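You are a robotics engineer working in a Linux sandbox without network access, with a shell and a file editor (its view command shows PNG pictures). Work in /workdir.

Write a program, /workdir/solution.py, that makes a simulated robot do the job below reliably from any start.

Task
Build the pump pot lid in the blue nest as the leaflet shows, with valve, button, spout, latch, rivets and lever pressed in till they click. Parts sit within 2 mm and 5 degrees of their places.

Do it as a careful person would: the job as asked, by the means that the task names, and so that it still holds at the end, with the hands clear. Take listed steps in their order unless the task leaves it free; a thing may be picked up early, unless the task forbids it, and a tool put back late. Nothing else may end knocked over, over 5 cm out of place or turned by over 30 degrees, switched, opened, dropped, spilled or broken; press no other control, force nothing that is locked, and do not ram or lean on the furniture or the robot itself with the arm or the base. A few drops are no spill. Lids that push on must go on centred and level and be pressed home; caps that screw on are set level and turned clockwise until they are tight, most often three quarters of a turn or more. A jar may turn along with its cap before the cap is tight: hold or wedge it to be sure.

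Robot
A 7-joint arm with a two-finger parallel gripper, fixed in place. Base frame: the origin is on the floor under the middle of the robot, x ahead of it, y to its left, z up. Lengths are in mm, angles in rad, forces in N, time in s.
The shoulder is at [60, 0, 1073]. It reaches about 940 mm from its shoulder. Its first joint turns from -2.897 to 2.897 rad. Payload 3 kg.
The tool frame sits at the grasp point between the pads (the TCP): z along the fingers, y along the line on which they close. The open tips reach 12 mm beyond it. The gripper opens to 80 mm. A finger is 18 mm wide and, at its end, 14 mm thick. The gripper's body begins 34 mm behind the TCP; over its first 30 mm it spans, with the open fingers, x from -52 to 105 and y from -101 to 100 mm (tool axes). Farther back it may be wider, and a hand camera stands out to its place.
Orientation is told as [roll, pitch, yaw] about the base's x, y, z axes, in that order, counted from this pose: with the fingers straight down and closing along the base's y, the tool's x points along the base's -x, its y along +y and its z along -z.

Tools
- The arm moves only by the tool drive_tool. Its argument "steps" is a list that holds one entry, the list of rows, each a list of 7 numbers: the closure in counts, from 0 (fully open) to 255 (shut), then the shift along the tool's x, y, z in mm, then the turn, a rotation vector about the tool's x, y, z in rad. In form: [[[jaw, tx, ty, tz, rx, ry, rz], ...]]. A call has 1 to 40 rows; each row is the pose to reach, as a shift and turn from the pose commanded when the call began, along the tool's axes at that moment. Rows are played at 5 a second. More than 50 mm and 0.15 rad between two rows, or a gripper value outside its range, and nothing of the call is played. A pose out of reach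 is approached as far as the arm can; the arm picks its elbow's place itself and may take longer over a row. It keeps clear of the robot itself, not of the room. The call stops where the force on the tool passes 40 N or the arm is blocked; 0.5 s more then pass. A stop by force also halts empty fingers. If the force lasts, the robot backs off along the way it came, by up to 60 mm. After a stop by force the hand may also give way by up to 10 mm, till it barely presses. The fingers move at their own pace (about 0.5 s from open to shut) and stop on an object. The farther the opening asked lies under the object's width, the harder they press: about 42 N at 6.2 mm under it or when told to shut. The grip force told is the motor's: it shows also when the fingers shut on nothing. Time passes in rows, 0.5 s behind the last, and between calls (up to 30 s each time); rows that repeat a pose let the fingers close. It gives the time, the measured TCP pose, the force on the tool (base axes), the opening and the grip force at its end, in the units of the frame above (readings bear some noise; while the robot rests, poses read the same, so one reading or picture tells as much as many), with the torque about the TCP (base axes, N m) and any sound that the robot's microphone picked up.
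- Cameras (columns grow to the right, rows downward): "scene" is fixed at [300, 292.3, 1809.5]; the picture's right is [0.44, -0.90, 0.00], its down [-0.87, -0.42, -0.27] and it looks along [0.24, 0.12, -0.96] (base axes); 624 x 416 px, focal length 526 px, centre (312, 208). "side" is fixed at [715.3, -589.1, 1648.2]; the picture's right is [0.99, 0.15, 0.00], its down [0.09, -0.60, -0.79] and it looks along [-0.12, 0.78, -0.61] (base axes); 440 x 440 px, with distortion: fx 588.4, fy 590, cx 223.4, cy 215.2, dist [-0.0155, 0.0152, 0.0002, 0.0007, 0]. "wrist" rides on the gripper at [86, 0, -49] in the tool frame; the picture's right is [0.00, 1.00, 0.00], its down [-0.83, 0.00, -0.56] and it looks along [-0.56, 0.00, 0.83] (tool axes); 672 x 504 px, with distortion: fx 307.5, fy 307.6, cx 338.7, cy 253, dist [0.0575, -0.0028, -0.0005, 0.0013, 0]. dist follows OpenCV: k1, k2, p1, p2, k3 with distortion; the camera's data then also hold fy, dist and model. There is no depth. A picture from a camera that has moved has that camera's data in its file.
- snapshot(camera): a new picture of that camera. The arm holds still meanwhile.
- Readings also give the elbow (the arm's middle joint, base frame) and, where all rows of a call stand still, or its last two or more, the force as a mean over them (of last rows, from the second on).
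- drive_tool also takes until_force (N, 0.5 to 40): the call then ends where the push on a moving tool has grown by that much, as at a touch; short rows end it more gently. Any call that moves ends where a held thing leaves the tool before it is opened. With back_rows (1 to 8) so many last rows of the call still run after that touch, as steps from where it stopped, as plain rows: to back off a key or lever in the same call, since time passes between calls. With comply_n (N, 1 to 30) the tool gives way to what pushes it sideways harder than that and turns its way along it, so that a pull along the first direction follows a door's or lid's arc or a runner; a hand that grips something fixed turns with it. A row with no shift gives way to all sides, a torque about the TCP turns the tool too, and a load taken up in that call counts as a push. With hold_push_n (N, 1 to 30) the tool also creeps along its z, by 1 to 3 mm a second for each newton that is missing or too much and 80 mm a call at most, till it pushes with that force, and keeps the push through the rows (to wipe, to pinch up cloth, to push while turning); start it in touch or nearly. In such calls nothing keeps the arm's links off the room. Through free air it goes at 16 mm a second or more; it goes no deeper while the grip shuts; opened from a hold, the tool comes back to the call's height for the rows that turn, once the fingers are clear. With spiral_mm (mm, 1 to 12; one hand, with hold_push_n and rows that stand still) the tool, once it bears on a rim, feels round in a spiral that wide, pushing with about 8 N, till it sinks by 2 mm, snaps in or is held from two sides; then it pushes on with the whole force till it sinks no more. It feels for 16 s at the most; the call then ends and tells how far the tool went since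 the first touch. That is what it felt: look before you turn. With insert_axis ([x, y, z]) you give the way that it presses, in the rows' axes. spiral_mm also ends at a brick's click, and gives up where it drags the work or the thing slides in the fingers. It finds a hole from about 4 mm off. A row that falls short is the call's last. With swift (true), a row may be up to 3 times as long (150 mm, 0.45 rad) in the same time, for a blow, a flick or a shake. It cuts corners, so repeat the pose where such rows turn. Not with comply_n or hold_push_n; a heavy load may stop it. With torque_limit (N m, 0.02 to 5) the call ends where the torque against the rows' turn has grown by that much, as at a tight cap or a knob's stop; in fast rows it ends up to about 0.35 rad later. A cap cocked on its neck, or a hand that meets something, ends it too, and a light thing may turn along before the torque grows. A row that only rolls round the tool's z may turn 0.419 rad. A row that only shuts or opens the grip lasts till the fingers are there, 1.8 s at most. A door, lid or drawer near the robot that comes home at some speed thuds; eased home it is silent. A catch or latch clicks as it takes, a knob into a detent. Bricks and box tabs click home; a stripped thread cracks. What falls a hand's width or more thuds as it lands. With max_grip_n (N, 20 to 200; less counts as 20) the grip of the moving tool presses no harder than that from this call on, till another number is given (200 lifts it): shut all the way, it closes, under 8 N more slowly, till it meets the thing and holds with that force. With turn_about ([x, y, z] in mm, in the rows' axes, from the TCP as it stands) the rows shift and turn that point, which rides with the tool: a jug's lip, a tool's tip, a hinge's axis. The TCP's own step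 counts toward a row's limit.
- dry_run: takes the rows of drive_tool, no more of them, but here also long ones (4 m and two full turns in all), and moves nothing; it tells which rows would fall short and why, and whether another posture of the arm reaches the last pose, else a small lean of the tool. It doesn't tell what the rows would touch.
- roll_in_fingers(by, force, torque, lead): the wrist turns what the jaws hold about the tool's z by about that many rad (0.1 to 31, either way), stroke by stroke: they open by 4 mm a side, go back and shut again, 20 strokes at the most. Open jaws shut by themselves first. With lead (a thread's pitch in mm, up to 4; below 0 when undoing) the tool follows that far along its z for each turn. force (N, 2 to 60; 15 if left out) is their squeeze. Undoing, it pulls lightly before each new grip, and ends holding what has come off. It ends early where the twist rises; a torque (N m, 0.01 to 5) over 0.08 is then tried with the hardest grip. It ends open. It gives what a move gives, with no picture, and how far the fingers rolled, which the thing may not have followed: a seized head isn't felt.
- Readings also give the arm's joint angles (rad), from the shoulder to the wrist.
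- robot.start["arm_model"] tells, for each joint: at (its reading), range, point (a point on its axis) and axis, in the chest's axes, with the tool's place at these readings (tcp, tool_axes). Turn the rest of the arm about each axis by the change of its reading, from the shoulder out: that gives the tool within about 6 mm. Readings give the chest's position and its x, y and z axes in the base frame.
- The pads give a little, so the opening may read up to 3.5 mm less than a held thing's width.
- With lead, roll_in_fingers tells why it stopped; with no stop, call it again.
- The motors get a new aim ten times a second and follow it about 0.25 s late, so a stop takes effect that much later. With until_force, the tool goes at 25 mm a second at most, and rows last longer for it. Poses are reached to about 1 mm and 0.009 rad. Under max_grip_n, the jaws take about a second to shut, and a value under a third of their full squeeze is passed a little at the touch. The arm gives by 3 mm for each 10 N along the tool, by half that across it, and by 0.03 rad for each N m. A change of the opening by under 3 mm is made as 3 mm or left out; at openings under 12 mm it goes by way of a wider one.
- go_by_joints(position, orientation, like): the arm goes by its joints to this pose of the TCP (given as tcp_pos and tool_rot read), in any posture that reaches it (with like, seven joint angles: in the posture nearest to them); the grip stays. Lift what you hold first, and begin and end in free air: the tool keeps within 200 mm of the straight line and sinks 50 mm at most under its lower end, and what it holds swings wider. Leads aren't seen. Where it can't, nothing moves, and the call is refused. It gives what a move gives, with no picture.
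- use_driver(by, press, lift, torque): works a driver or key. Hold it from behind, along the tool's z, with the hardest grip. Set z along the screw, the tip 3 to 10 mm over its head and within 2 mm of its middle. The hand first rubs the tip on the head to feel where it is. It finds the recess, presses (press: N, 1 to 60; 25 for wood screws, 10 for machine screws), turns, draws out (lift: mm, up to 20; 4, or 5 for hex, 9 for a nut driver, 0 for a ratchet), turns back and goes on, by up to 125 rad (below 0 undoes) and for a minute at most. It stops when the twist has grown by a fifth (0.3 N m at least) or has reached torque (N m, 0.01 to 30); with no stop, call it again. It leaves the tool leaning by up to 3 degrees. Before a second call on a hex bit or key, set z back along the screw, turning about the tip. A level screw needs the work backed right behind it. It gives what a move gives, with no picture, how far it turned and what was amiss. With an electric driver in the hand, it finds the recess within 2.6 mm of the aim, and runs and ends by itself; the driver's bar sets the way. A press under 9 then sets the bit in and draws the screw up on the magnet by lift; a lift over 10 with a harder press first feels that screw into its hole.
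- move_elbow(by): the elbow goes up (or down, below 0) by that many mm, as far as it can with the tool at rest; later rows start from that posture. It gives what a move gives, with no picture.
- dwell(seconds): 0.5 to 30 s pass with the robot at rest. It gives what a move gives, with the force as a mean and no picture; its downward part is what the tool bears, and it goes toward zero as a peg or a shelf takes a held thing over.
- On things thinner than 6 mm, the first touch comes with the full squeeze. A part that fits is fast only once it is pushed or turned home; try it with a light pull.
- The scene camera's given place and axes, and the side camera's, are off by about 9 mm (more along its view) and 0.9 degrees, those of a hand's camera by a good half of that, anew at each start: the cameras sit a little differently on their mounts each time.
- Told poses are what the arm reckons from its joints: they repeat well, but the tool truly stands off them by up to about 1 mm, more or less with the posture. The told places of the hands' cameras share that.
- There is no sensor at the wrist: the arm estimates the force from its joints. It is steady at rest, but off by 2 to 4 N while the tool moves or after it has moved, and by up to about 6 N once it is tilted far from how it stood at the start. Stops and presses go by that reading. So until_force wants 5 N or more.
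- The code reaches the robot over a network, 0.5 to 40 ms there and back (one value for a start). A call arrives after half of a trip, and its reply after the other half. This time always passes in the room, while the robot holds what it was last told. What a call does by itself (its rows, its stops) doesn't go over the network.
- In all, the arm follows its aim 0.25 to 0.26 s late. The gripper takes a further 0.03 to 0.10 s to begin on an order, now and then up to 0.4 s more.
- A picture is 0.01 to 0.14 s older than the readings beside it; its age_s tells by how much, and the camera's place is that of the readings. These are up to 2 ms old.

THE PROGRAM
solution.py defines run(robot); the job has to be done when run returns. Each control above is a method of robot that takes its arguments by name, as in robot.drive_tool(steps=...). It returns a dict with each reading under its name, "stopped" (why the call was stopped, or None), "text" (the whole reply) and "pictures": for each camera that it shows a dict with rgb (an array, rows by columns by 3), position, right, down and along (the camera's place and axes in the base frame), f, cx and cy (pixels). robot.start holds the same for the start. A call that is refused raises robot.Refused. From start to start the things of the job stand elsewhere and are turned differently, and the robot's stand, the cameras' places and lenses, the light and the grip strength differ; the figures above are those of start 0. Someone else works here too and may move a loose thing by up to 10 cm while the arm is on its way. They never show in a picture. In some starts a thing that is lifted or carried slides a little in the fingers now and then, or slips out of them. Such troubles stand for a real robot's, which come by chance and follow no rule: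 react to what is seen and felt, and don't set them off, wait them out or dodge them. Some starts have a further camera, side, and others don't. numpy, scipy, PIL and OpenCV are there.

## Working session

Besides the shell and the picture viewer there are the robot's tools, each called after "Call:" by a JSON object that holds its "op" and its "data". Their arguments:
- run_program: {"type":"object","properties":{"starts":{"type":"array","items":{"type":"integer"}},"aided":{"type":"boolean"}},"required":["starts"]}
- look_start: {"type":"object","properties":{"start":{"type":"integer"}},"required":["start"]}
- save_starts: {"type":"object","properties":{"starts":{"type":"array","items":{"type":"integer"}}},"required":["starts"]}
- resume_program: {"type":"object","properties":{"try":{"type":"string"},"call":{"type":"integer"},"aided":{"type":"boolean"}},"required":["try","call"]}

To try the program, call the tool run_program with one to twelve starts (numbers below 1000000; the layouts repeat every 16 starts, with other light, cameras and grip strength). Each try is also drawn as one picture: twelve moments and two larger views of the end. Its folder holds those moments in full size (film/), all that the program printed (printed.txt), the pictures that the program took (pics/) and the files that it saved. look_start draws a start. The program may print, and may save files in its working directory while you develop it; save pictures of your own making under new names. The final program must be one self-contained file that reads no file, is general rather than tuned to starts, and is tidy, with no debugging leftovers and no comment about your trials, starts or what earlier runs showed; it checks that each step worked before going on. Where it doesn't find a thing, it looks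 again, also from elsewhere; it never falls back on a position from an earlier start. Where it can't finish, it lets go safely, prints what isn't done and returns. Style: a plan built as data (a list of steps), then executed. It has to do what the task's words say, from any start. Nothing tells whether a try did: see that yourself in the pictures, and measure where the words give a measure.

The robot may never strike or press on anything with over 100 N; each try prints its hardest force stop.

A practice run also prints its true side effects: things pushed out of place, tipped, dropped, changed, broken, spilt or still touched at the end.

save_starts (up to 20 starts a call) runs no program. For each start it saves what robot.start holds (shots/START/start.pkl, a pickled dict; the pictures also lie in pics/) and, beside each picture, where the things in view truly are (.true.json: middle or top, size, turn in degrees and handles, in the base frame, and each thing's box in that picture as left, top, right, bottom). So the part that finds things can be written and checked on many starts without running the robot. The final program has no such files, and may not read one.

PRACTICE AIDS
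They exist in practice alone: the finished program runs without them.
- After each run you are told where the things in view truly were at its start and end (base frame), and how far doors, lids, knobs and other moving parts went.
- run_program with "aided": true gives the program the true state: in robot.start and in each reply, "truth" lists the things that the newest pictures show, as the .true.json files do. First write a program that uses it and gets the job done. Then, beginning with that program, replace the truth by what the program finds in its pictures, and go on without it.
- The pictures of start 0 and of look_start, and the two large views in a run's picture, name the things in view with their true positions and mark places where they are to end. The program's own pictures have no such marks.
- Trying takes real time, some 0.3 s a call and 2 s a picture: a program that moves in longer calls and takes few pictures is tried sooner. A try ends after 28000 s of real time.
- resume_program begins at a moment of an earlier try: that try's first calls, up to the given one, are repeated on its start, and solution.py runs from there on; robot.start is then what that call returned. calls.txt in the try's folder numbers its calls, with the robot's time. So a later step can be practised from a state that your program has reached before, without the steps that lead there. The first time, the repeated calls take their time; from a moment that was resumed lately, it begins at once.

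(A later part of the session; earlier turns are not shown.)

```bash
cd /workdir/runs; grep "^ move\|TROUBLE\|GONE\|FEEL\|SETBACK\|REFUSED\|inspect" 023_start48/say.txt | cut -c1-120 | tail -42; grep -n "stopped" 023_start48/log.txt | grep -v touch | cut -c1-260; tail -22 023_start48/log.txt | cut -c1-170
```

```text
inspect latch 9 [(0.8, 0)] err [-0.4 .10 0.2]
 move latch 0.79 w 24 lean -15 -15 short 0.00 ASIDE
inspect latch 13 [(0.88, 0)] err [.00 -0.3 0.4]
 move latch 2.55 w 24 lean 45 -45 short 0.00 RACK
inspect latch 17 [(0.9, 1)] err [0.6 0.4 -0.9]
inspect rivet 19 [(0.81, 0)] err [.10 -0.7 1.1]
 move rivet 0.11 w 13 lean 0 0 short 0.00 ASIDE
inspect rivet 23 [(0.88, 1)] err [.10 0.2 0.7]
 move rivet 3.60 w 13 lean 45 -45 short 6.64 RACK
inspect rivet 27 [(0.68, 1), (0.68, 2)] err [0.2 -0.5 1.8]
inspect rivet 29 [(0.86, 0)] err [0.2 -0.4 0.9]
 move rivet 0.23 w 13 lean 10 10 short 0.00 ASIDE
inspect rivet 33 [(0.88, 2)] err [0.4 -.00 0.7]
 move rivet 3.58 w 13 lean 45 -45 short 6.64 RACK
 FEEL [1.0 0.3 2.7] [-0.2 0.9 2.0] ['since the first touch: [1.1, 0.8, -11.4]', 'd bears again, or is held from two side
inspect rivet 37 [(0.61, 1), (0.69, 2)] err [0.2 -.00 1.9]
inspect rivet 39 [(0.85, 0)] err [-.10 -0.8 1.0]
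 move rivet 3.66 w 13 lean 50 -40 short 5.93 RACK
inspect rivet 43 [(0.64, 1), (0.68, 2), (0.68, 2), (0.51, 81)] err [0.2 -0.4 2.4]
inspect housing 45 [(0.73, 1)] err [.10 -0.2 0.5]
 move housing 0.09 w 3.00 lean 0 0 short 0.00 JIG
inspect valve 51 [(0.77, 0)] err [-0.2 -0.6 1.1]
 move valve 0.28 w 18 lean 2 5 short 0.00 HOUSING
inspect spring 57 [(0.61, 1), (0.61, 1), (0.61, 1)] err [-0.2 0.2 0.5]
 move spring 0.06 w 33 lean -1 0 short 0.30 HOUSING
inspect bellows 63 [(0.82, 0)] err [0.4 .00 .00]
 move bellows 0.52 w 56 lean 0 0 short 0.00 HOUSING
inspect button 69 [(0.81, 0)] err [.10 -0.2 0.6]
 move button 0.01 w 50 lean -1 0 short 0.00 HOUSING
inspect latch 75 [(0.7, 2)] err [-.00 1.2 0.3]
 move latch 0.14 w 24 lean -4 5 short 0.00 HOUSING
SETBACK the hand was held up on its way
SETBACK the hand was held up on its way
SETBACK the hand was held up on its way
22:53.8 [264.2 782.7 855.4] [1.6, -2.0, -1.5] 80.0 [1.4, 1.08, 0.01, 0.99, -0.63, 1.0, -1.47] ['stopped: the force on the tool passed its limit at 44 N (the readings are from after the stop)']
195:360.3 [260.8 784.3 850.3] [3.0, -1.9, 0.6] 20.0 [1.39, 1.07, 0.02, 1.03, -0.61, 0.95, -1.46] ['stopped: the force on the tool passed its limit at 43 N (the readings are from after the stop)']
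355:598.2 [272.3 791.4 862.8] [4.9, -7.0, 2.9] 30.2 [1.38, 1.02, 0.0, 1.12, -0.78, 0.82, -1.6] ['stopped: the force on the tool passed its limit at 75 N (the readings are from after the stop)']
356:599.2 [270.2 790.9 862.6] [2.8, -5.1, 0.3] 30.2 [1.38, 1.02, 0.01, 1.13, -0.77, 0.81, -1.57] ['stopped in row 2: the force on the tool passed its limit at 48 N (the readings are from after the stop)']
357:600.2 [268.6 790.6 862.2] [2.3, -3.1, 0.4] 30.2 [1.38, 1.01, 0.01, 1.14, -0.78, 0.8, -1.55] ['stopped in row 2: the force on the tool passed its limit at 43 N (the readings are from after the stop)']
573.9 [585.  499.3 877.8] [-0.3, -1.0, -0.7] 23.5 [0.72, 0.72, 0.05, 1.54, -0.04, 0.8, -3.14] []
575.0 [584.9 500.7 863.3] [0.9, 1.5, -0.8] 23.5 [0.72, 0.74, 0.05, 1.53, -0.05, 0.78, -3.14] []
575.7 [584.9 500.6 863.5] [1.0, 1.5, -0.8] 23.5 [0.72, 0.74, 0.05, 1.53, -0.05, 0.78, -3.14] []
576.9 [584.1 500.4 877.2] [-0.5, 0.3, -0.5] 23.5 [0.71, 0.72, 0.06, 1.54, -0.05, 0.8, -3.14] []
577.8 [586.1 500.1 877.6] [0.6, 1.7, -2.1] 23.5 [0.74, 0.76, 0.04, 1.46, -0.08, 0.9, -3.11] []
578.9 [586.1 500.2 863. ] [0.4, 0.2, 1.6] 23.5 [0.74, 0.78, 0.04, 1.46, -0.09, 0.88, -3.11] []
579.6 [586.  500.2 863.2] [0.4, 0.1, 1.6] 23.5 [0.74, 0.78, 0.04, 1.46, -0.09, 0.88, -3.11] []
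580.7 [586.3 500.2 855.6] [-0.1, -0.3, -1.0] 23.5 [0.74, 0.79, 0.04, 1.46, -0.09, 0.87, -3.1] []
581.9 [586.3 499.9 850.5] [0.6, 0.3, -1.2] 23.5 [0.74, 0.8, 0.04, 1.46, -0.09, 0.86, -3.1] []
584.6 [586.6 500.3 828. ] [-0.4, -2.4, 5.3] 23.5 [0.74, 0.84, 0.04, 1.44, -0.1, 0.83, -3.09] []
585.5 [587.4 501.  827.3] [-1.5, -1.6, 11.3] 23.5 [0.73, 0.85, 0.04, 1.44, -0.1, 0.83, -3.09] []
586.5 [587.2 501.2 826.2] [0.4, -1.4, 18.1] 23.5 [0.73, 0.85, 0.04, 1.44, -0.1, 0.83, -3.09] ['heard: snap']
587.2 [586.7 500.4 827. ] [1.8, 0.3, 2.1] 23.2 [0.75, 0.84, 0.02, 1.46, -0.08, 0.82, -3.1] []
588.1 [586.2 500.1 825.9] [0.9, 0.6, -1.8] 30.2 [0.75, 0.84, 0.02, 1.46, -0.08, 0.82, -3.1] []
590.1 [586.  499.6 861.1] [0.6, 0.9, -0.9] 30.2 [0.74, 0.78, 0.03, 1.47, -0.08, 0.86, -3.1] []
591.1 [588.7 504.1 895.3] [0.5, -0.1, -1.7] 30.2 [0.69, 0.76, 0.09, 1.4, -0.07, 0.97, -3.26] []
591.8 [589.  504.  895.5] [0.4, -0.6, -1.4] 30.2 [0.69, 0.76, 0.09, 1.4, -0.07, 0.98, -3.26] []
595.1 [543.4 484.3 884. ] [0.7, -0.3, 1.0] 30.2 [0.74, 0.55, 0.01, 1.93, -1.15, 0.26, -1.65] []
595.8 [543.6 484.3 883.8] [0.7, -0.2, 1.0] 30.2 [0.73, 0.55, 0.01, 1.93, -1.15, 0.26, -1.66] []
598.2 [272.3 791.4 862.8] [4.9, -7.0, 2.9] 30.2 [1.38, 1.02, 0.0, 1.12, -0.78, 0.82, -1.6] ['stopped: the force on the tool passed its limit at 75 N (the readings are fro
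599.2 [270.2 790.9 862.6] [2.8, -5.1, 0.3] 30.2 [1.38, 1.02, 0.01, 1.13, -0.77, 0.81, -1.57] ['stopped in row 2: the force on the tool passed its limit at 48 N (the readi
600.2 [268.6 790.6 862.2] [2.3, -3.1, 0.4] 30.2 [1.38, 1.01, 0.01, 1.14, -0.78, 0.8, -1.55] ['stopped in row 2: the force on the tool passed its limit at 43 N (the readin
```

```bash
cd /workdir/dev; ls; wc -l p*.py; ls ../runs | tail -30
```

```text
bak
base.py
build.sh
c1.py
cal0.pkl
cal1.pkl
cal10.pkl
cal11.pkl
cal12.pkl
cal13.pkl
cal14.pkl
cal15.pkl
cal2.pkl
cal3.pkl
cal4.pkl
cal5.pkl
cal6.pkl
cal7.pkl
cal8.pkl
cal9.pkl
cam.py
d1.py
d2.py
d3.py
d4.py
d5.py
d6.py
data.py
devlib.py
e.py
e1.py
ed.py
found0.pkl
found1.pkl
found10.pkl
found11.pkl
found12.pkl
found13.pkl
found14.pkl
found15.pkl
found2.pkl
found3.pkl
found4.pkl
found5.pkl
found6.pkl
found7.pkl
found8.pkl
found9.pkl
g1.py
g2.py
gt0.pkl
gt1.pkl
gt10.pkl
gt11.pkl
gt12.pkl
gt13.pkl
gt14.pkl
gt15.pkl
gt2.pkl
gt3.pkl
gt4.pkl
gt5.pkl
gt6.pkl
gt7.pkl
gt8.pkl
gt9.pkl
k1.py
k2.py
k3.py
k4.py
l1.py
m1.py
m2.py
m3.py
m4.py
m5.py
m6.py
m7.py
meas.py
mont.py
n1.py
n2.py
n3.py
p10_geom.py
p20_shape.py
p30_view.py
p40_parts.py
p50_arm.py
p60_bench.py
p7.pkl
p70_plan.py
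p80_scout.py
p85_worker.py
p90_main.py
r1.py
s1.py
s2.py
say.txt
show.py
st.py
t1.py
t2.py
t3.py
t4.py
tail_collect.py
tail_j.py
true13.pkl
w1.py
w2.py
w3.py
w4.py
w5.py
w6.py
   108 p10_geom.py
   172 p20_shape.py
   315 p30_view.py
   178 p40_parts.py
   233 p50_arm.py
   302 p60_bench.py
   259 p70_plan.py
   242 p80_scout.py
   353 p85_worker.py
    54 p90_main.py
  2216 total
019_start7
019_start8
019_start9
020_start17
020_start18
020_start20
020_start21
020_start23
020_start24
020_start26
020_start28
020_start29
020_start30
021_start24
022_start32
022_start33
022_start34
022_start35
022_start36
022_start37
022_start40
022_start42
022_start44
022_start45
023_start43
023_start46
023_start48
023_start50
023_start51
023_start58
```

```bash
cd /workdir/dev; cat p50_arm.py
```

```text
# ---------------------------------------------------------------------------
# The arm
# ---------------------------------------------------------------------------

FINGERS_DOWN = np.diag([-1.0, 1.0, -1.0, 1.0])
FULL_OPENING = 80.0
TIP = 12.0
GIVE = 0.4


LOG = []  #dbg
KNOWN = ("t", "tcp_pos", "tool_rot", "wrist_force", "wrist_torque", "gripper_width", "gripper_force", "joint angles", "elbow", "joints allow a turn about the tool's z of", "chest position", "chest axes", "mean force", "stops so far")  #dbg
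class Trouble(Exception):
    """A step did not go as it should."""


def tool_pose(place, yaw, lean=0.0):
    """Fingers down at this yaw; a lean above 0 lifts the side of the camera."""
    return level(*place, yaw) @ turn(Y * lean) @ FINGERS_DOWN


@functools.cache
def finger_shape(opening):
    shape = Shape(blur=0.7)
    for half, inner, outer, z0, z1 in ((9, 0, 14, -6, TIP), (9.5, 7, 21, -14, -6), (10.5, 12, 27, -24, -14),
                                       (10.5, 2, 27, -38, -24)):
        for side in (-1, 1):
            shape.box(-half, half, *sorted((side * (opening / 2 + inner), side * (opening / 2 + outer))), z0, z1)
    return shape


@functools.cache
def finger_points(opening):
    """Points on the fingers: close together at the tips, wider apart behind them."""
    shape = finger_shape(opening)
    return np.vstack(list(shape.skins(3.6))[:2] + list(shape.skins(7.0))[2:])


def make_hand_body():
    shape = Shape().box(-22, 22, -101, 101, -50, -35).box(-32, 32, -102, 102, -100, -50)
    shape.box(-52, -22, -24, 24, -85, -44).box(74, 97, -22, 22, -76, -44).box(32, 105, -22, 22, -90, -62)
    return shape.tube(46, -165, -100).box(30, 85, -75, 75, -160, -108).tube(62, -280, -165)


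HAND_BODY = make_hand_body().skin(8.0)


Posture = collections.namedtuple("Posture", "margin joints wrist")


class Kinematics:
    """The arm's joints, to foresee whether a pose is in easy reach and where the wrist then is."""

    def __init__(self, start):
        model = start["arm_model"]
        chest = pose(np.array(start["chest axes"], float).T, start["chest position"])
        self.home = np.array(model["at"])
        self.low, self.high = np.array(model["range"]).T
        self.points = apply(chest, model["point"])
        self.axes = unit(np.array(model["axis"]) @ chest[:3, :3].T)
        self.tool = chest @ pose(Rotation.from_matrix(np.array(model["tool_axes"]).T).as_matrix(), model["tcp"])
        self.shoulder = self.points[0]
        self.twists = np.zeros((len(self.home), 4, 4))
        self.twists[:, :3, :3] = np.cross(np.eye(3), self.axes[:, None])
        self.twists[:, :3, 3] = np.cross(self.points, self.axes)

    def forward(self, joints):
        """The tool's pose, and a point on each joint's axis and its direction."""
        turns = (joints - self.home)[:, None, None]
        links = np.eye(4) + np.sin(turns) * self.twists + (1 - np.cos(turns)) * (self.twists @ self.twists)
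        chain = np.array(list(itertools.accumulate(links, np.matmul)))
        points, axes = (np.einsum("kij,kj->ki", chain[:, :3, :3], vectors) for vectors in (self.points, self.axes))
        return chain[-1] @ self.tool, points + chain[:, :3, 3], axes

    def split(self, tool):
        """The tool's swing away from straight down, and its yaw within the turn that the wrist allows."""
        swing = align(-Z, tool[:3, 2])
        yaw = bearing(-(swing[:3, :3].T @ tool[:3, 0]))
        middle = bearing(tool[:3, 3] - self.shoulder) + math.pi / 4
        return rotvec(swing), middle + wrap(yaw - middle)

    def solve(self, tool, joints):
        """The posture next to these joint angles that reaches the pose without a swing of the elbow.

        Its margin (rad) tells how far it is from a joint's end or a dead point; wrist holds points inside the wrist.
        """
        joints, free = np.array(joints, float), [0, 1, 3, 4, 5, 6]
        for _ in range(25):
            reached, points, axes = self.forward(joints)
            error = np.r_[(tool[:3, 3] - reached[:3, 3]) / 300, cv2.Rodrigues(tool[:3, :3] @ reached[:3, :3].T)[0][:, 0]]
            slopes = np.c_[np.cross(axes, reached[:3, 3] - points) / 300, axes].T
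            if norm(error) < 0.003:
                middle = (self.low + self.high) / 2
                joints = middle + wrap(joints - middle)
                elbow_bend, agility = joints[3] - 0.55, 3 * (np.linalg.svd(slopes, compute_uv=False)[-1] - 0.07)
                wrist = points[5] + np.array([75 * axes[5], -75 * axes[5], 100 * unit(points[3] - points[5])])
                return Posture(min(*(joints - self.low), *(self.high - joints), elbow_bend, agility), joints, wrist)
            step = np.linalg.solve(slopes[:, free].T @ slopes[:, free] + 0.002 * np.eye(6), slopes[:, free].T @ error)
            joints[free] += step * min(1.0, 0.5 / norm(step))
        return Posture(-np.inf, joints, tool[None, :3, 3])

    def posture(self, tool):
        """The easiest posture for the pose with the elbow up; the wrist can be bent either way."""
        heading = bearing(tool[:3, 3] - self.shoulder)
        usual = self.solve(tool, [heading, 0.4, 0.0, 2.0, 0.0, 0.8, heading - self.split(tool)[1]])
        if not -1 < usual.margin < 0.3 or usual.joints[5] > 0.6:
            return usual
        flipped = self.solve(tool, usual.joints + (0, 0, 0, 0, math.pi, -2 * usual.joints[5], math.pi))
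        return max(usual, flipped, key=lambda posture: posture.margin)


class Arm:
    """Moves the tool. at is where it is, aim where it was told to be; short moves are reckoned from the aim."""

    def __init__(self, robot):
        self.robot = robot
        self.model = Kinematics(robot.start)
        self.jaw = self.counts(robot.start["gripper_width"])
        self.bias = np.zeros(6)
        self.clicks, self.pops, self.emptied = 0, 0, False
        self._read(robot.start)
        self.aim = self.at

    @staticmethod
    def counts(opening):
        return float(np.clip(round(255 * (1 - opening / FULL_OPENING)), 0, 255))

    def _read(self, reply):
        self.told = pose(Rotation.from_euler("xyz", reply["tool_rot"]).as_matrix(), reply["tcp_pos"]) @ FINGERS_DOWN
        self.force, self.joints = np.array(reply["wrist_force"], float), np.array(reply["joint angles"], float)
        self.opening = float(reply["gripper_width"])
        self.stopped = bool(reply["stopped"]) or "out of reach" in reply["text"]
        heard = " ".join(line for line in reply["text"].splitlines() if line.startswith("heard"))
        self.clicks += heard.count("snap") + heard.count("click")
        self.pops += heard.count("pop")
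        self.emptied |= "left the tool" in reply["text"]
        self.reply = reply  #dbg
        LOG.append((reply["t"], np.round(self.at[:3, 3], 1), reply["wrist_force"], self.opening, np.round(reply["joint angles"], 2).tolist(), [l.replace("the force on the tool changed by as much as was asked; the commanded pose now lies on the row's line, as far along as the tool got", "touch").split("; the commanded")[0] for l in reply["text"].splitlines() if l.split(":")[0] not in KNOWN]))  #dbg

    @property
    def at(self):
        return nudge(self.told, self.bias)

    @property
    def yaw(self):
        return self.model.split(self.at)[1]

    def learn(self, tool):
        """Takes over the tool's pose from the hand's camera, which tells it more finely."""
        self.bias, self.aim = difference(tool, self.told), tool

    def play(self, poses, **options):
        local = [inverse(self.aim) @ goal for goal in poses]
        rows = [[self.jaw, *map(float, step[:3, 3]), *map(float, rotvec(step))] for step in local]
        self._read(self.robot.drive_tool(steps=[rows], **options))
        far = norm(local[-1][:3, 3]) + 300 * norm(rotvec(local[-1])) > 70
        self.aim = self.at if far or self.stopped or "spiral_mm" in options else poses[-1]

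    def between(self, a, b, step=45.0, angle=0.13):
        """Poses on the straight way from a to b, the wrist turning the way that its range allows."""
        (swing_a, yaw_a), (swing_b, yaw_b) = self.model.split(a), self.model.split(b)
        turned = math.hypot(yaw_b - yaw_a, norm(swing_b - swing_a)) * 1.1
        count = int(max(1, math.ceil(norm(b[:3, 3] - a[:3, 3]) / step), math.ceil(turned / angle)))
        return [shift(a[:3, 3] + share * (b[:3, 3] - a[:3, 3])) @ turn(swing_a + share * (swing_b - swing_a))
                @ tool_pose((0, 0, 0), yaw_a + share * (yaw_b - yaw_a)) for share in np.arange(1, count + 1) / count]

    def move(self, goal, step=45.0, opening=None, **options):
        """Goes straight to the goal; True unless it was stopped or fell short."""
        if opening is not None:
            self.jaw = self.counts(opening)
        while True:
            poses = self.between(self.aim, goal, step)
            count = 40 if norm(rotvec(inverse(self.aim) @ poses[0])) < 0.06 else 20
            self.play(poses[:count], **options)
            if self.stopped or len(poses) <= count:
                return not self.stopped

    def rise(self, height, **options):
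        return self.move(raised(self.aim, height), **options)

    def rest(self):
        self.play([self.aim])

    def sweep_between(self, a, b, like):
        """Joint angles, close together, from a to b in a posture like this one; none where the straight way will do."""
        first, last = self.model.solve(a, self.joints), self.model.solve(b, like)
        span = np.abs(last.joints - first.joints).max()
        if first.margin < -1 or last.margin < 0.03 or span < 0.3:
            return []
        return list(np.linspace(first.joints, last.joints, int(span / 0.02)))

    def sweep(self, way, goal):
        """Goes by the joints along this way to the goal, in pieces short enough to keep to it and to be accepted."""
        pieces = max(1, math.ceil(np.abs(way[-1] - way[0])[:6].max() / 1.2))
        reached, *stops = np.linspace(way[0], way[-1], pieces + 1)
        while stops:
            tool = (goal if len(stops) == 1 else self.model.forward(stops[0])[0]) @ FINGERS_DOWN
            euler = Rotation.from_matrix(tool[:3, :3]).as_euler("xyz")
            try:
                self._read(self.robot.go_by_joints(position=tool[:3, 3].tolist(), orientation=euler.tolist(),
                                                   like=stops[0].tolist()))
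            except self.robot.Refused:
                if np.abs(stops[0] - reached).max() < 0.5:
                    raise
                stops.insert(0, (reached + stops[0]) / 2)
                continue
            reached, self.aim = stops.pop(0), self.at
            if self.stopped:
                return False
        return True

    def press(self, forces):
        """Pushes straight down, holding its line, with each of the forces in turn until something clicks; then eases off."""
        clicks, aim, start, idle = self.clicks, self.aim, self.at[:3, 3], self.force[2]
        for force in forces:
            drift = (self.at[:3, 3] - start) * (1, 1, 0)
            deeper = np.clip(GIVE * (force + idle - self.force[2]), 1.0, 8.0)
            if not self.move(shift(-np.clip(drift, -1.5, 1.5) - deeper * Z) @ self.aim, step=3.0):
                return
            (self.clicks > clicks or force == forces[-1]) and say("   pushing", aim[2, 3] - self.aim[2, 3], self.at[:3, 3] - start, self.force, LOG[-1][-1])  #dbg
            if self.clicks > clicks:
                break
        self.move(raised(aim, self.at[2, 3] - aim[2, 3]))

    def feel_in(self, radius):
        """Presses lightly downward and feels round for the hole."""
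        self.play([self.aim] * 2, hold_push_n=8, spiral_mm=radius, insert_axis=[float(-k) for k in self.at[2, :3]])

    def set_jaws(self, opening, **options):
        self.jaw = self.counts(opening)
        self.play([self.aim], **options)
```

```bash
cd /workdir/dev; cat p80_scout.py
```

```text
# ---------------------------------------------------------------------------
# Going about over the bench and looking at it
# ---------------------------------------------------------------------------

CAMERA = shift(86, 0, -49) @ turn(Y * -math.radians(34)) @ turn(Z * math.pi / 2)
BENCH_HEIGHT = 750.0
HEADROOM = 20.0

# Place in the jig's frame, distance, the tool's yaw from the arm's heading, and its lean.
NEST_VIEWS = [((0, -20, 15), 230, yaw, lean) for yaw, lean in ((-1.5, 0.55), (0.0, 0.0), (1.5, 0.0), (3.0, 0.6))]
BENCH_VIEWS = [((-200, -10, 0), 340, 3.0, 0.6), ((220, -10, 0), 340, 3.0, 0.6),
               ((250, -40, 0), 340, 0.0, 0.5), ((-280, -20, 0), 340, 0.0, 0.5)]


def find_jig(view):
    """The jig's pose from a fixed camera's picture, or None."""
    blue = cv2.GaussianBlur(colour_share(view.rgb, "blue"), (0, 0), 1) > 0.5
    _, _, sizes, centres = cv2.connectedComponentsWithStats(blue.astype(np.uint8))
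    best, most = None, 0.6
    for size, place in zip(sizes[1:, 4], view.on_level(centres, BENCH_HEIGHT + NEST_TOP)[1:]):
        if 1500 < size * (norm(place - view.eye) / view.focal[0]) ** 2 < 9000:
            guesses = [level(*place[:2], BENCH_HEIGHT, yaw) for yaw in angles(72)]
            for _, guess in match(view, JIG, guesses, 20, keep=2):
                where = fit([view], JIG, guess, (20, 20, 1, 0.002, 0.002, 0.2), reaches=(3, 2, 2))
                score = agreement([view], JIG, where)
                if score > most:
                    best, most = level(*where[:3, 3], bearing(where[:3, 0])), score
    return best


SHOTS = [0]  #dbg
def say(*a):  #dbg
    print(*[(("[" + " ".join(f"{k:.1f}" if abs(k) > .15 else f"{k:.2f}".replace("0.", ".") for k in x) + "]") if isinstance(x, np.ndarray) else f"{x:.2f}" if isinstance(x, float) else x) for x in a], file=open("say.txt", "a"))  #dbg
def keep(view, tag, items):  #dbg
    pickle.dump(dict(picture=view.picture, pose=view.pose, tool=view.tool, opening=view.opening, items=[(p.name, w) for p, w in items]), open(f"v{view.number:03d}{tag}.pkl", "wb"))  #dbg
import pickle  #dbg
np.set_printoptions(suppress=True, linewidth=200)  #dbg
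class Scout:
    """Moves the hand through free air and keeps the knowledge of the bench up to date."""

    def __init__(self, robot):
        self.robot, self.arm = robot, Arm(robot)
        self.mount, self.bench, self.views = np.eye(4), None, []
        self.load, self.held = None, None

    def snap(self):
        self.arm.rest()
        reply = self.robot.snapshot(camera="wrist")
        picture = reply["pictures"]["wrist"]
        self.truth = reply.get("truth", [])  #dbg
        view = View(picture, self.mount)
        view.tool = view.told @ inverse(CAMERA)
        view.fingers = [(finger_shape(round(self.arm.opening)), view.tool)]
        self.arm.learn(view.tool)
        view.picture, view.opening, view.number = picture, self.arm.opening, SHOTS[0]; SHOTS[0] += 1  #dbg
        return view

    def cross(self, goal, opening, headroom, like):
        """Goes up and across to over the goal, as low as the things on the way allow; by the joints if given a posture."""
        arm, terrain = self.arm, Terrain(self.bench, self.bench.things)
        outline = np.vstack([HAND_BODY, finger_points(round(arm.opening)), finger_points(round(opening or arm.opening)),
                             *([apply(self.held, self.load.part.skin)] if self.load else [])])
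        height = min(arm.at[2, 3], goal[2, 3])
        for _ in range(12):
            start, over = (raised(where, max(0.0, height - where[2, 3])) for where in (arm.at, goal))
            sweep = [] if like is None else arm.sweep_between(start, over, like)
            way = [arm.model.forward(joints)[0] for joints in sweep] or [start, *arm.between(start, over, 12.0, 0.08)]
            lacks = [headroom - terrain.clearance(terrain.wide, where, outline)[0] for where in way]
            if max(lacks) < 2:
                break
            height = max(max(height, where[2, 3]) + lack for where, lack in zip(way, lacks) if lack > 0)
        if start[2, 3] > arm.at[2, 3] + 3:
            arm.rise(start[2, 3] - arm.at[2, 3])
        if opening is not None and arm.counts(opening) != arm.jaw:
            arm.set_jaws(opening)
        return arm.sweep(sweep, over) if sweep else arm.move(over, step=30.0 if self.load else 45.0)

    def travel(self, tool, above=0.0, opening=None):
        """Goes to a height above the pose, in a posture from which the tool can come straight down to it."""
        arm, goal = self.arm, raised(tool, above)
        like, arrived = arm.model.posture(tool).joints, False
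        for way in ((HEADROOM, like), (HEADROOM + 60, like), (HEADROOM, None)):
            with contextlib.suppress(self.robot.Refused):
                arrived = self.cross(goal, opening, *way)
                break
            say("REFUSED", way[0], arm.at[:3, 3], goal[:3, 3], like)  #dbg
        if not arrived or arm.aim[2, 3] > goal[2, 3] + 2 and not arm.move(goal, until_force=12):
            raise Trouble(f"the {self.load.part.name} slipped out" if self.load and arm.emptied else "the hand was held up on its way")

    def viewpoint(self, place, distance, yaw, lean):
        """A tool pose near this yaw and lean from which the camera has the place in its middle."""
        terrain = Terrain(self.bench, self.bench.things)
        heading = bearing(place - self.arm.model.shoulder)
        choices = itertools.product(heading + np.arange(-1.8, 3.4, 0.3), (0.6, 0.45, 0.3, 0.15, 0.0, -0.15), (0, 25, 50, 90))
        for choice in sorted(choices, key=lambda c: abs(c[0] - yaw) + 3 * abs(c[1] - lean) + c[2] / 40):
            tool = tool_pose((0, 0, 0), *choice[:2])
            tool = shift(place - apply(tool @ CAMERA, Z * (distance + choice[2]))) @ tool
            if terrain.hand_clearance(tool, round(self.arm.opening)) > HEADROOM and self.arm.model.posture(tool).margin > 0.25:
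                return tool
        raise Trouble("there is no place to look from")

    def look(self, place, distance, lean, yaw=None, opening=None):
        self.travel(self.viewpoint(place, distance, self.arm.yaw if yaw is None else yaw, lean), opening=opening)
        return self.snap()

    def tour(self, stations):
        views = []
        for spot, distance, yaw, lean in stations:
            place = apply(self.bench.jig.pose, spot)
            views.append(self.look(place, distance, lean, bearing(place - self.arm.model.shoulder) + yaw, FULL_OPENING))
        return views

    def locate_jig(self):
        """Finds the jig with the fixed camera, swinging the arm aside if it is in the way."""
        picture, home = self.robot.start["pictures"]["scene"], self.arm.at
        for swing in (-0.7, 0.7, None):
            jig = find_jig(View(picture))
            if jig is not None:
                self.bench = Bench(jig, self.arm.model.shoulder)
                return
            if swing is not None:
                self.arm.move(shift(self.arm.model.shoulder) @ turn(Z * swing) @ shift(-self.arm.model.shoulder) @ home)
                picture = self.robot.snapshot(camera="scene")["pictures"]["scene"]
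        raise Trouble("the jig isn't to be seen")

    def refine_mount(self, views, reaches):
        """Fits the camera's mount and the fixtures' places together."""
        fixtures = self.bench.fixtures

        def unpack(state):
            poses = [nudge(thing.pose, np.r_[x, y, state[6], 0, 0, yaw])
                     for thing, (x, y, yaw) in zip(fixtures, state[7:].reshape(-1, 3))]
            return self.mount @ nudge(np.eye(4), state[:6]), poses

        def sights(state):
            mount, poses = unpack(state)
            return [(view, view.told @ mount, thing.part.shape, where, view.fingers)
                    for view in views for thing, where in zip(fixtures, poses)]

        self.mount, poses = unpack(adjust(sights, [6, 6, 6, 0.01, 0.01, 0.01, 10] + [10, 10, 0.05] * len(fixtures), reaches))
        for thing, where in zip(fixtures, poses):
            thing.pose = where
        for view in views:
            view.pose = view.told @ self.mount
        self.bench.lay_grid()

    def calibrate(self):
        """Learns how the camera truly sits on the hand, from pictures of the jig taken all round it."""
        views, jig = self.tour(NEST_VIEWS), self.bench.jig
        slopes, places = [np.c_[np.zeros((3, 3)), 0.1 * np.eye(3)]], [np.zeros(3)]
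        for view in views:
            for _, guess in match(view, JIG, [jig.pose], 35, keep=1):
                seen = fit([view], JIG, guess, (10, 10, 10, 0.01, 0.01, 0.05), reaches=(6, 4, 2, 2))
                slopes.append(np.c_[np.eye(3), -view.told[:3, :3]])
                places.append(seen[:3, 3])
        if len(places) < 4:
            raise Trouble("the jig isn't where the fixed camera showed it")
        solution = np.linalg.lstsq(np.vstack(slopes), np.concatenate(places), rcond=None)[0]
        self.mount, jig.pose = shift(solution[3:]), level(*solution[:3], bearing(seen[:3, 0]))
        self.refine_mount(views, (5, 3, 2))
        if agreement(views, JIG, jig.pose) < LIKELY:
            raise Trouble("the pictures of the jig don't agree")
        self.views = views

    def survey(self, parts):
        """Finds the rack and these parts."""
        bench = self.bench
        self.views += self.tour(BENCH_VIEWS)
        bench.chart(self.views)
        for rack in bench.find(self.views, RACK)[:1]:
            bench.rack, rack.pose = rack, level(*rack.pose[:2, 3], bench.top, bearing(rack.pose[:3, 0]))
            bench.fixtures.append(rack)
            self.views.append(self.look(rack.middle, 200, 0.3))
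        self.refine_mount(self.views, (4, 3, 2, 2))
        for part in sorted(parts, key=SEARCH_ORDER.index):
            bench.parts += bench.find(self.views, part)[:1]
        bench.chart(self.views)
        for view in self.views: keep(view, "survey", [])  #dbg
        self.dump("survey")  #dbg
        say("mount", self.mount[:3, 3], "top", bench.top, " ".join(f"{t.part.name[:3]}{t.score:.2f}" for t in bench.things))  #dbg

    def dump(self, tag):  #dbg
        b = self.bench  #dbg
        pickle.dump(dict(jig=b.jig.pose, room=b.room, inland=b.inland, foreign=b.foreign, area=b.area, mount=self.mount, at=self.arm.at, start={k: v for k, v in self.robot.start.items() if k != "pictures"}, fixtures=[(t.part.name, t.pose) for t in b.fixtures], parts=[(t.part.name, t.pose) for t in b.parts]), open(f"state_{tag}.pkl", "wb"))  #dbg
    def err(self, part, where):  #dbg
        m = apply(where, part.middle)  #dbg
        return min((m - t["centre"] for t in self.truth if t["name"].endswith(part.name)), key=norm, default=np.zeros(0)).round(1)  #dbg
    def inspect(self, thing, roam=True):
        """The thing as two close pictures show it there, or, with roam, elsewhere in them; None if they don't."""
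        bench, part, others = self.bench, thing.part, self.bench.solids()
        views = [self.look(thing.middle, 150 + part.radius, lean) for lean in (0.6, 0.0)]
        seen = [bench.settle(views, part, thing.pose, others)]
        if seen[0].score < SURE:
            seen += filter(None, [bench.examine(views, part, thing.middle, 0.5 * part.radius + 5, others)])
        if seen[-1].score < SURE:
            seen += bench.find(views, part)[:2]
        say("inspect", part.name, views[0].number, [(round(float(t.score), 2), round(norm(t.middle - thing.middle))) for t in seen], "err", self.err(part, max(seen, key=lambda t: t.score).pose))  #dbg
        for view in views: keep(view, "inspect", [(part, max(seen, key=lambda t: t.score).pose)])  #dbg
        for sight in sorted((sight for sight in seen if sight.score > PLAIN), key=lambda sight: -sight.score):
            if norm(sight.middle - thing.middle) < 40:
                bench.polish(sight)
                return sight
            confirmed = roam and self.inspect(sight, roam=False)
            if confirmed:
                return confirmed
        bench.mirages += [thing] * (not roam)
        return None

    def search(self, part, near):
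        """Looks for the part round a place, and then all over the bench; a faint sight counts if there is no better."""
        bench, found = self.bench, []
        around = [(apply(inverse(bench.jig.pose), near), 280, yaw, 0.45) for yaw in (0.0, 1.5)]
        for stations in (around, BENCH_VIEWS, NEST_VIEWS):
            views = self.tour(stations)
            for view in views: keep(view, "search", [])  #dbg
            for sight in bench.find(views, part)[:3]:
                say("search", part.name, sight.score)  #dbg
                found += filter(None, [self.inspect(sight, roam=False)])
                if found and found[-1].score > CLEAR:
                    return found[-1]
        if not found:
            raise Trouble(f"the {part.name} isn't to be found")
        return max(found, key=lambda thing: thing.score)

    def measure(self, thing):
        """Finds the thing afresh, wherever it has got to."""
        self.bench.parts.remove(thing)
        try:
            seen = self.inspect(thing) or self.search(thing.part, thing.middle)
            thing.pose, thing.views = seen.pose, seen.views
        finally:
            self.bench.parts.append(thing)

    def locate(self, thing):
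        """Measures the thing, and then those near it that its pictures don't show where they were."""
        self.measure(thing)
        for other in [other for other in self.bench.parts if other is not thing and self.bench.is_gone(thing.views, other)]:
            say("GONE", other.part.name)  #dbg
            with contextlib.suppress(Trouble):
                self.measure(other)
```

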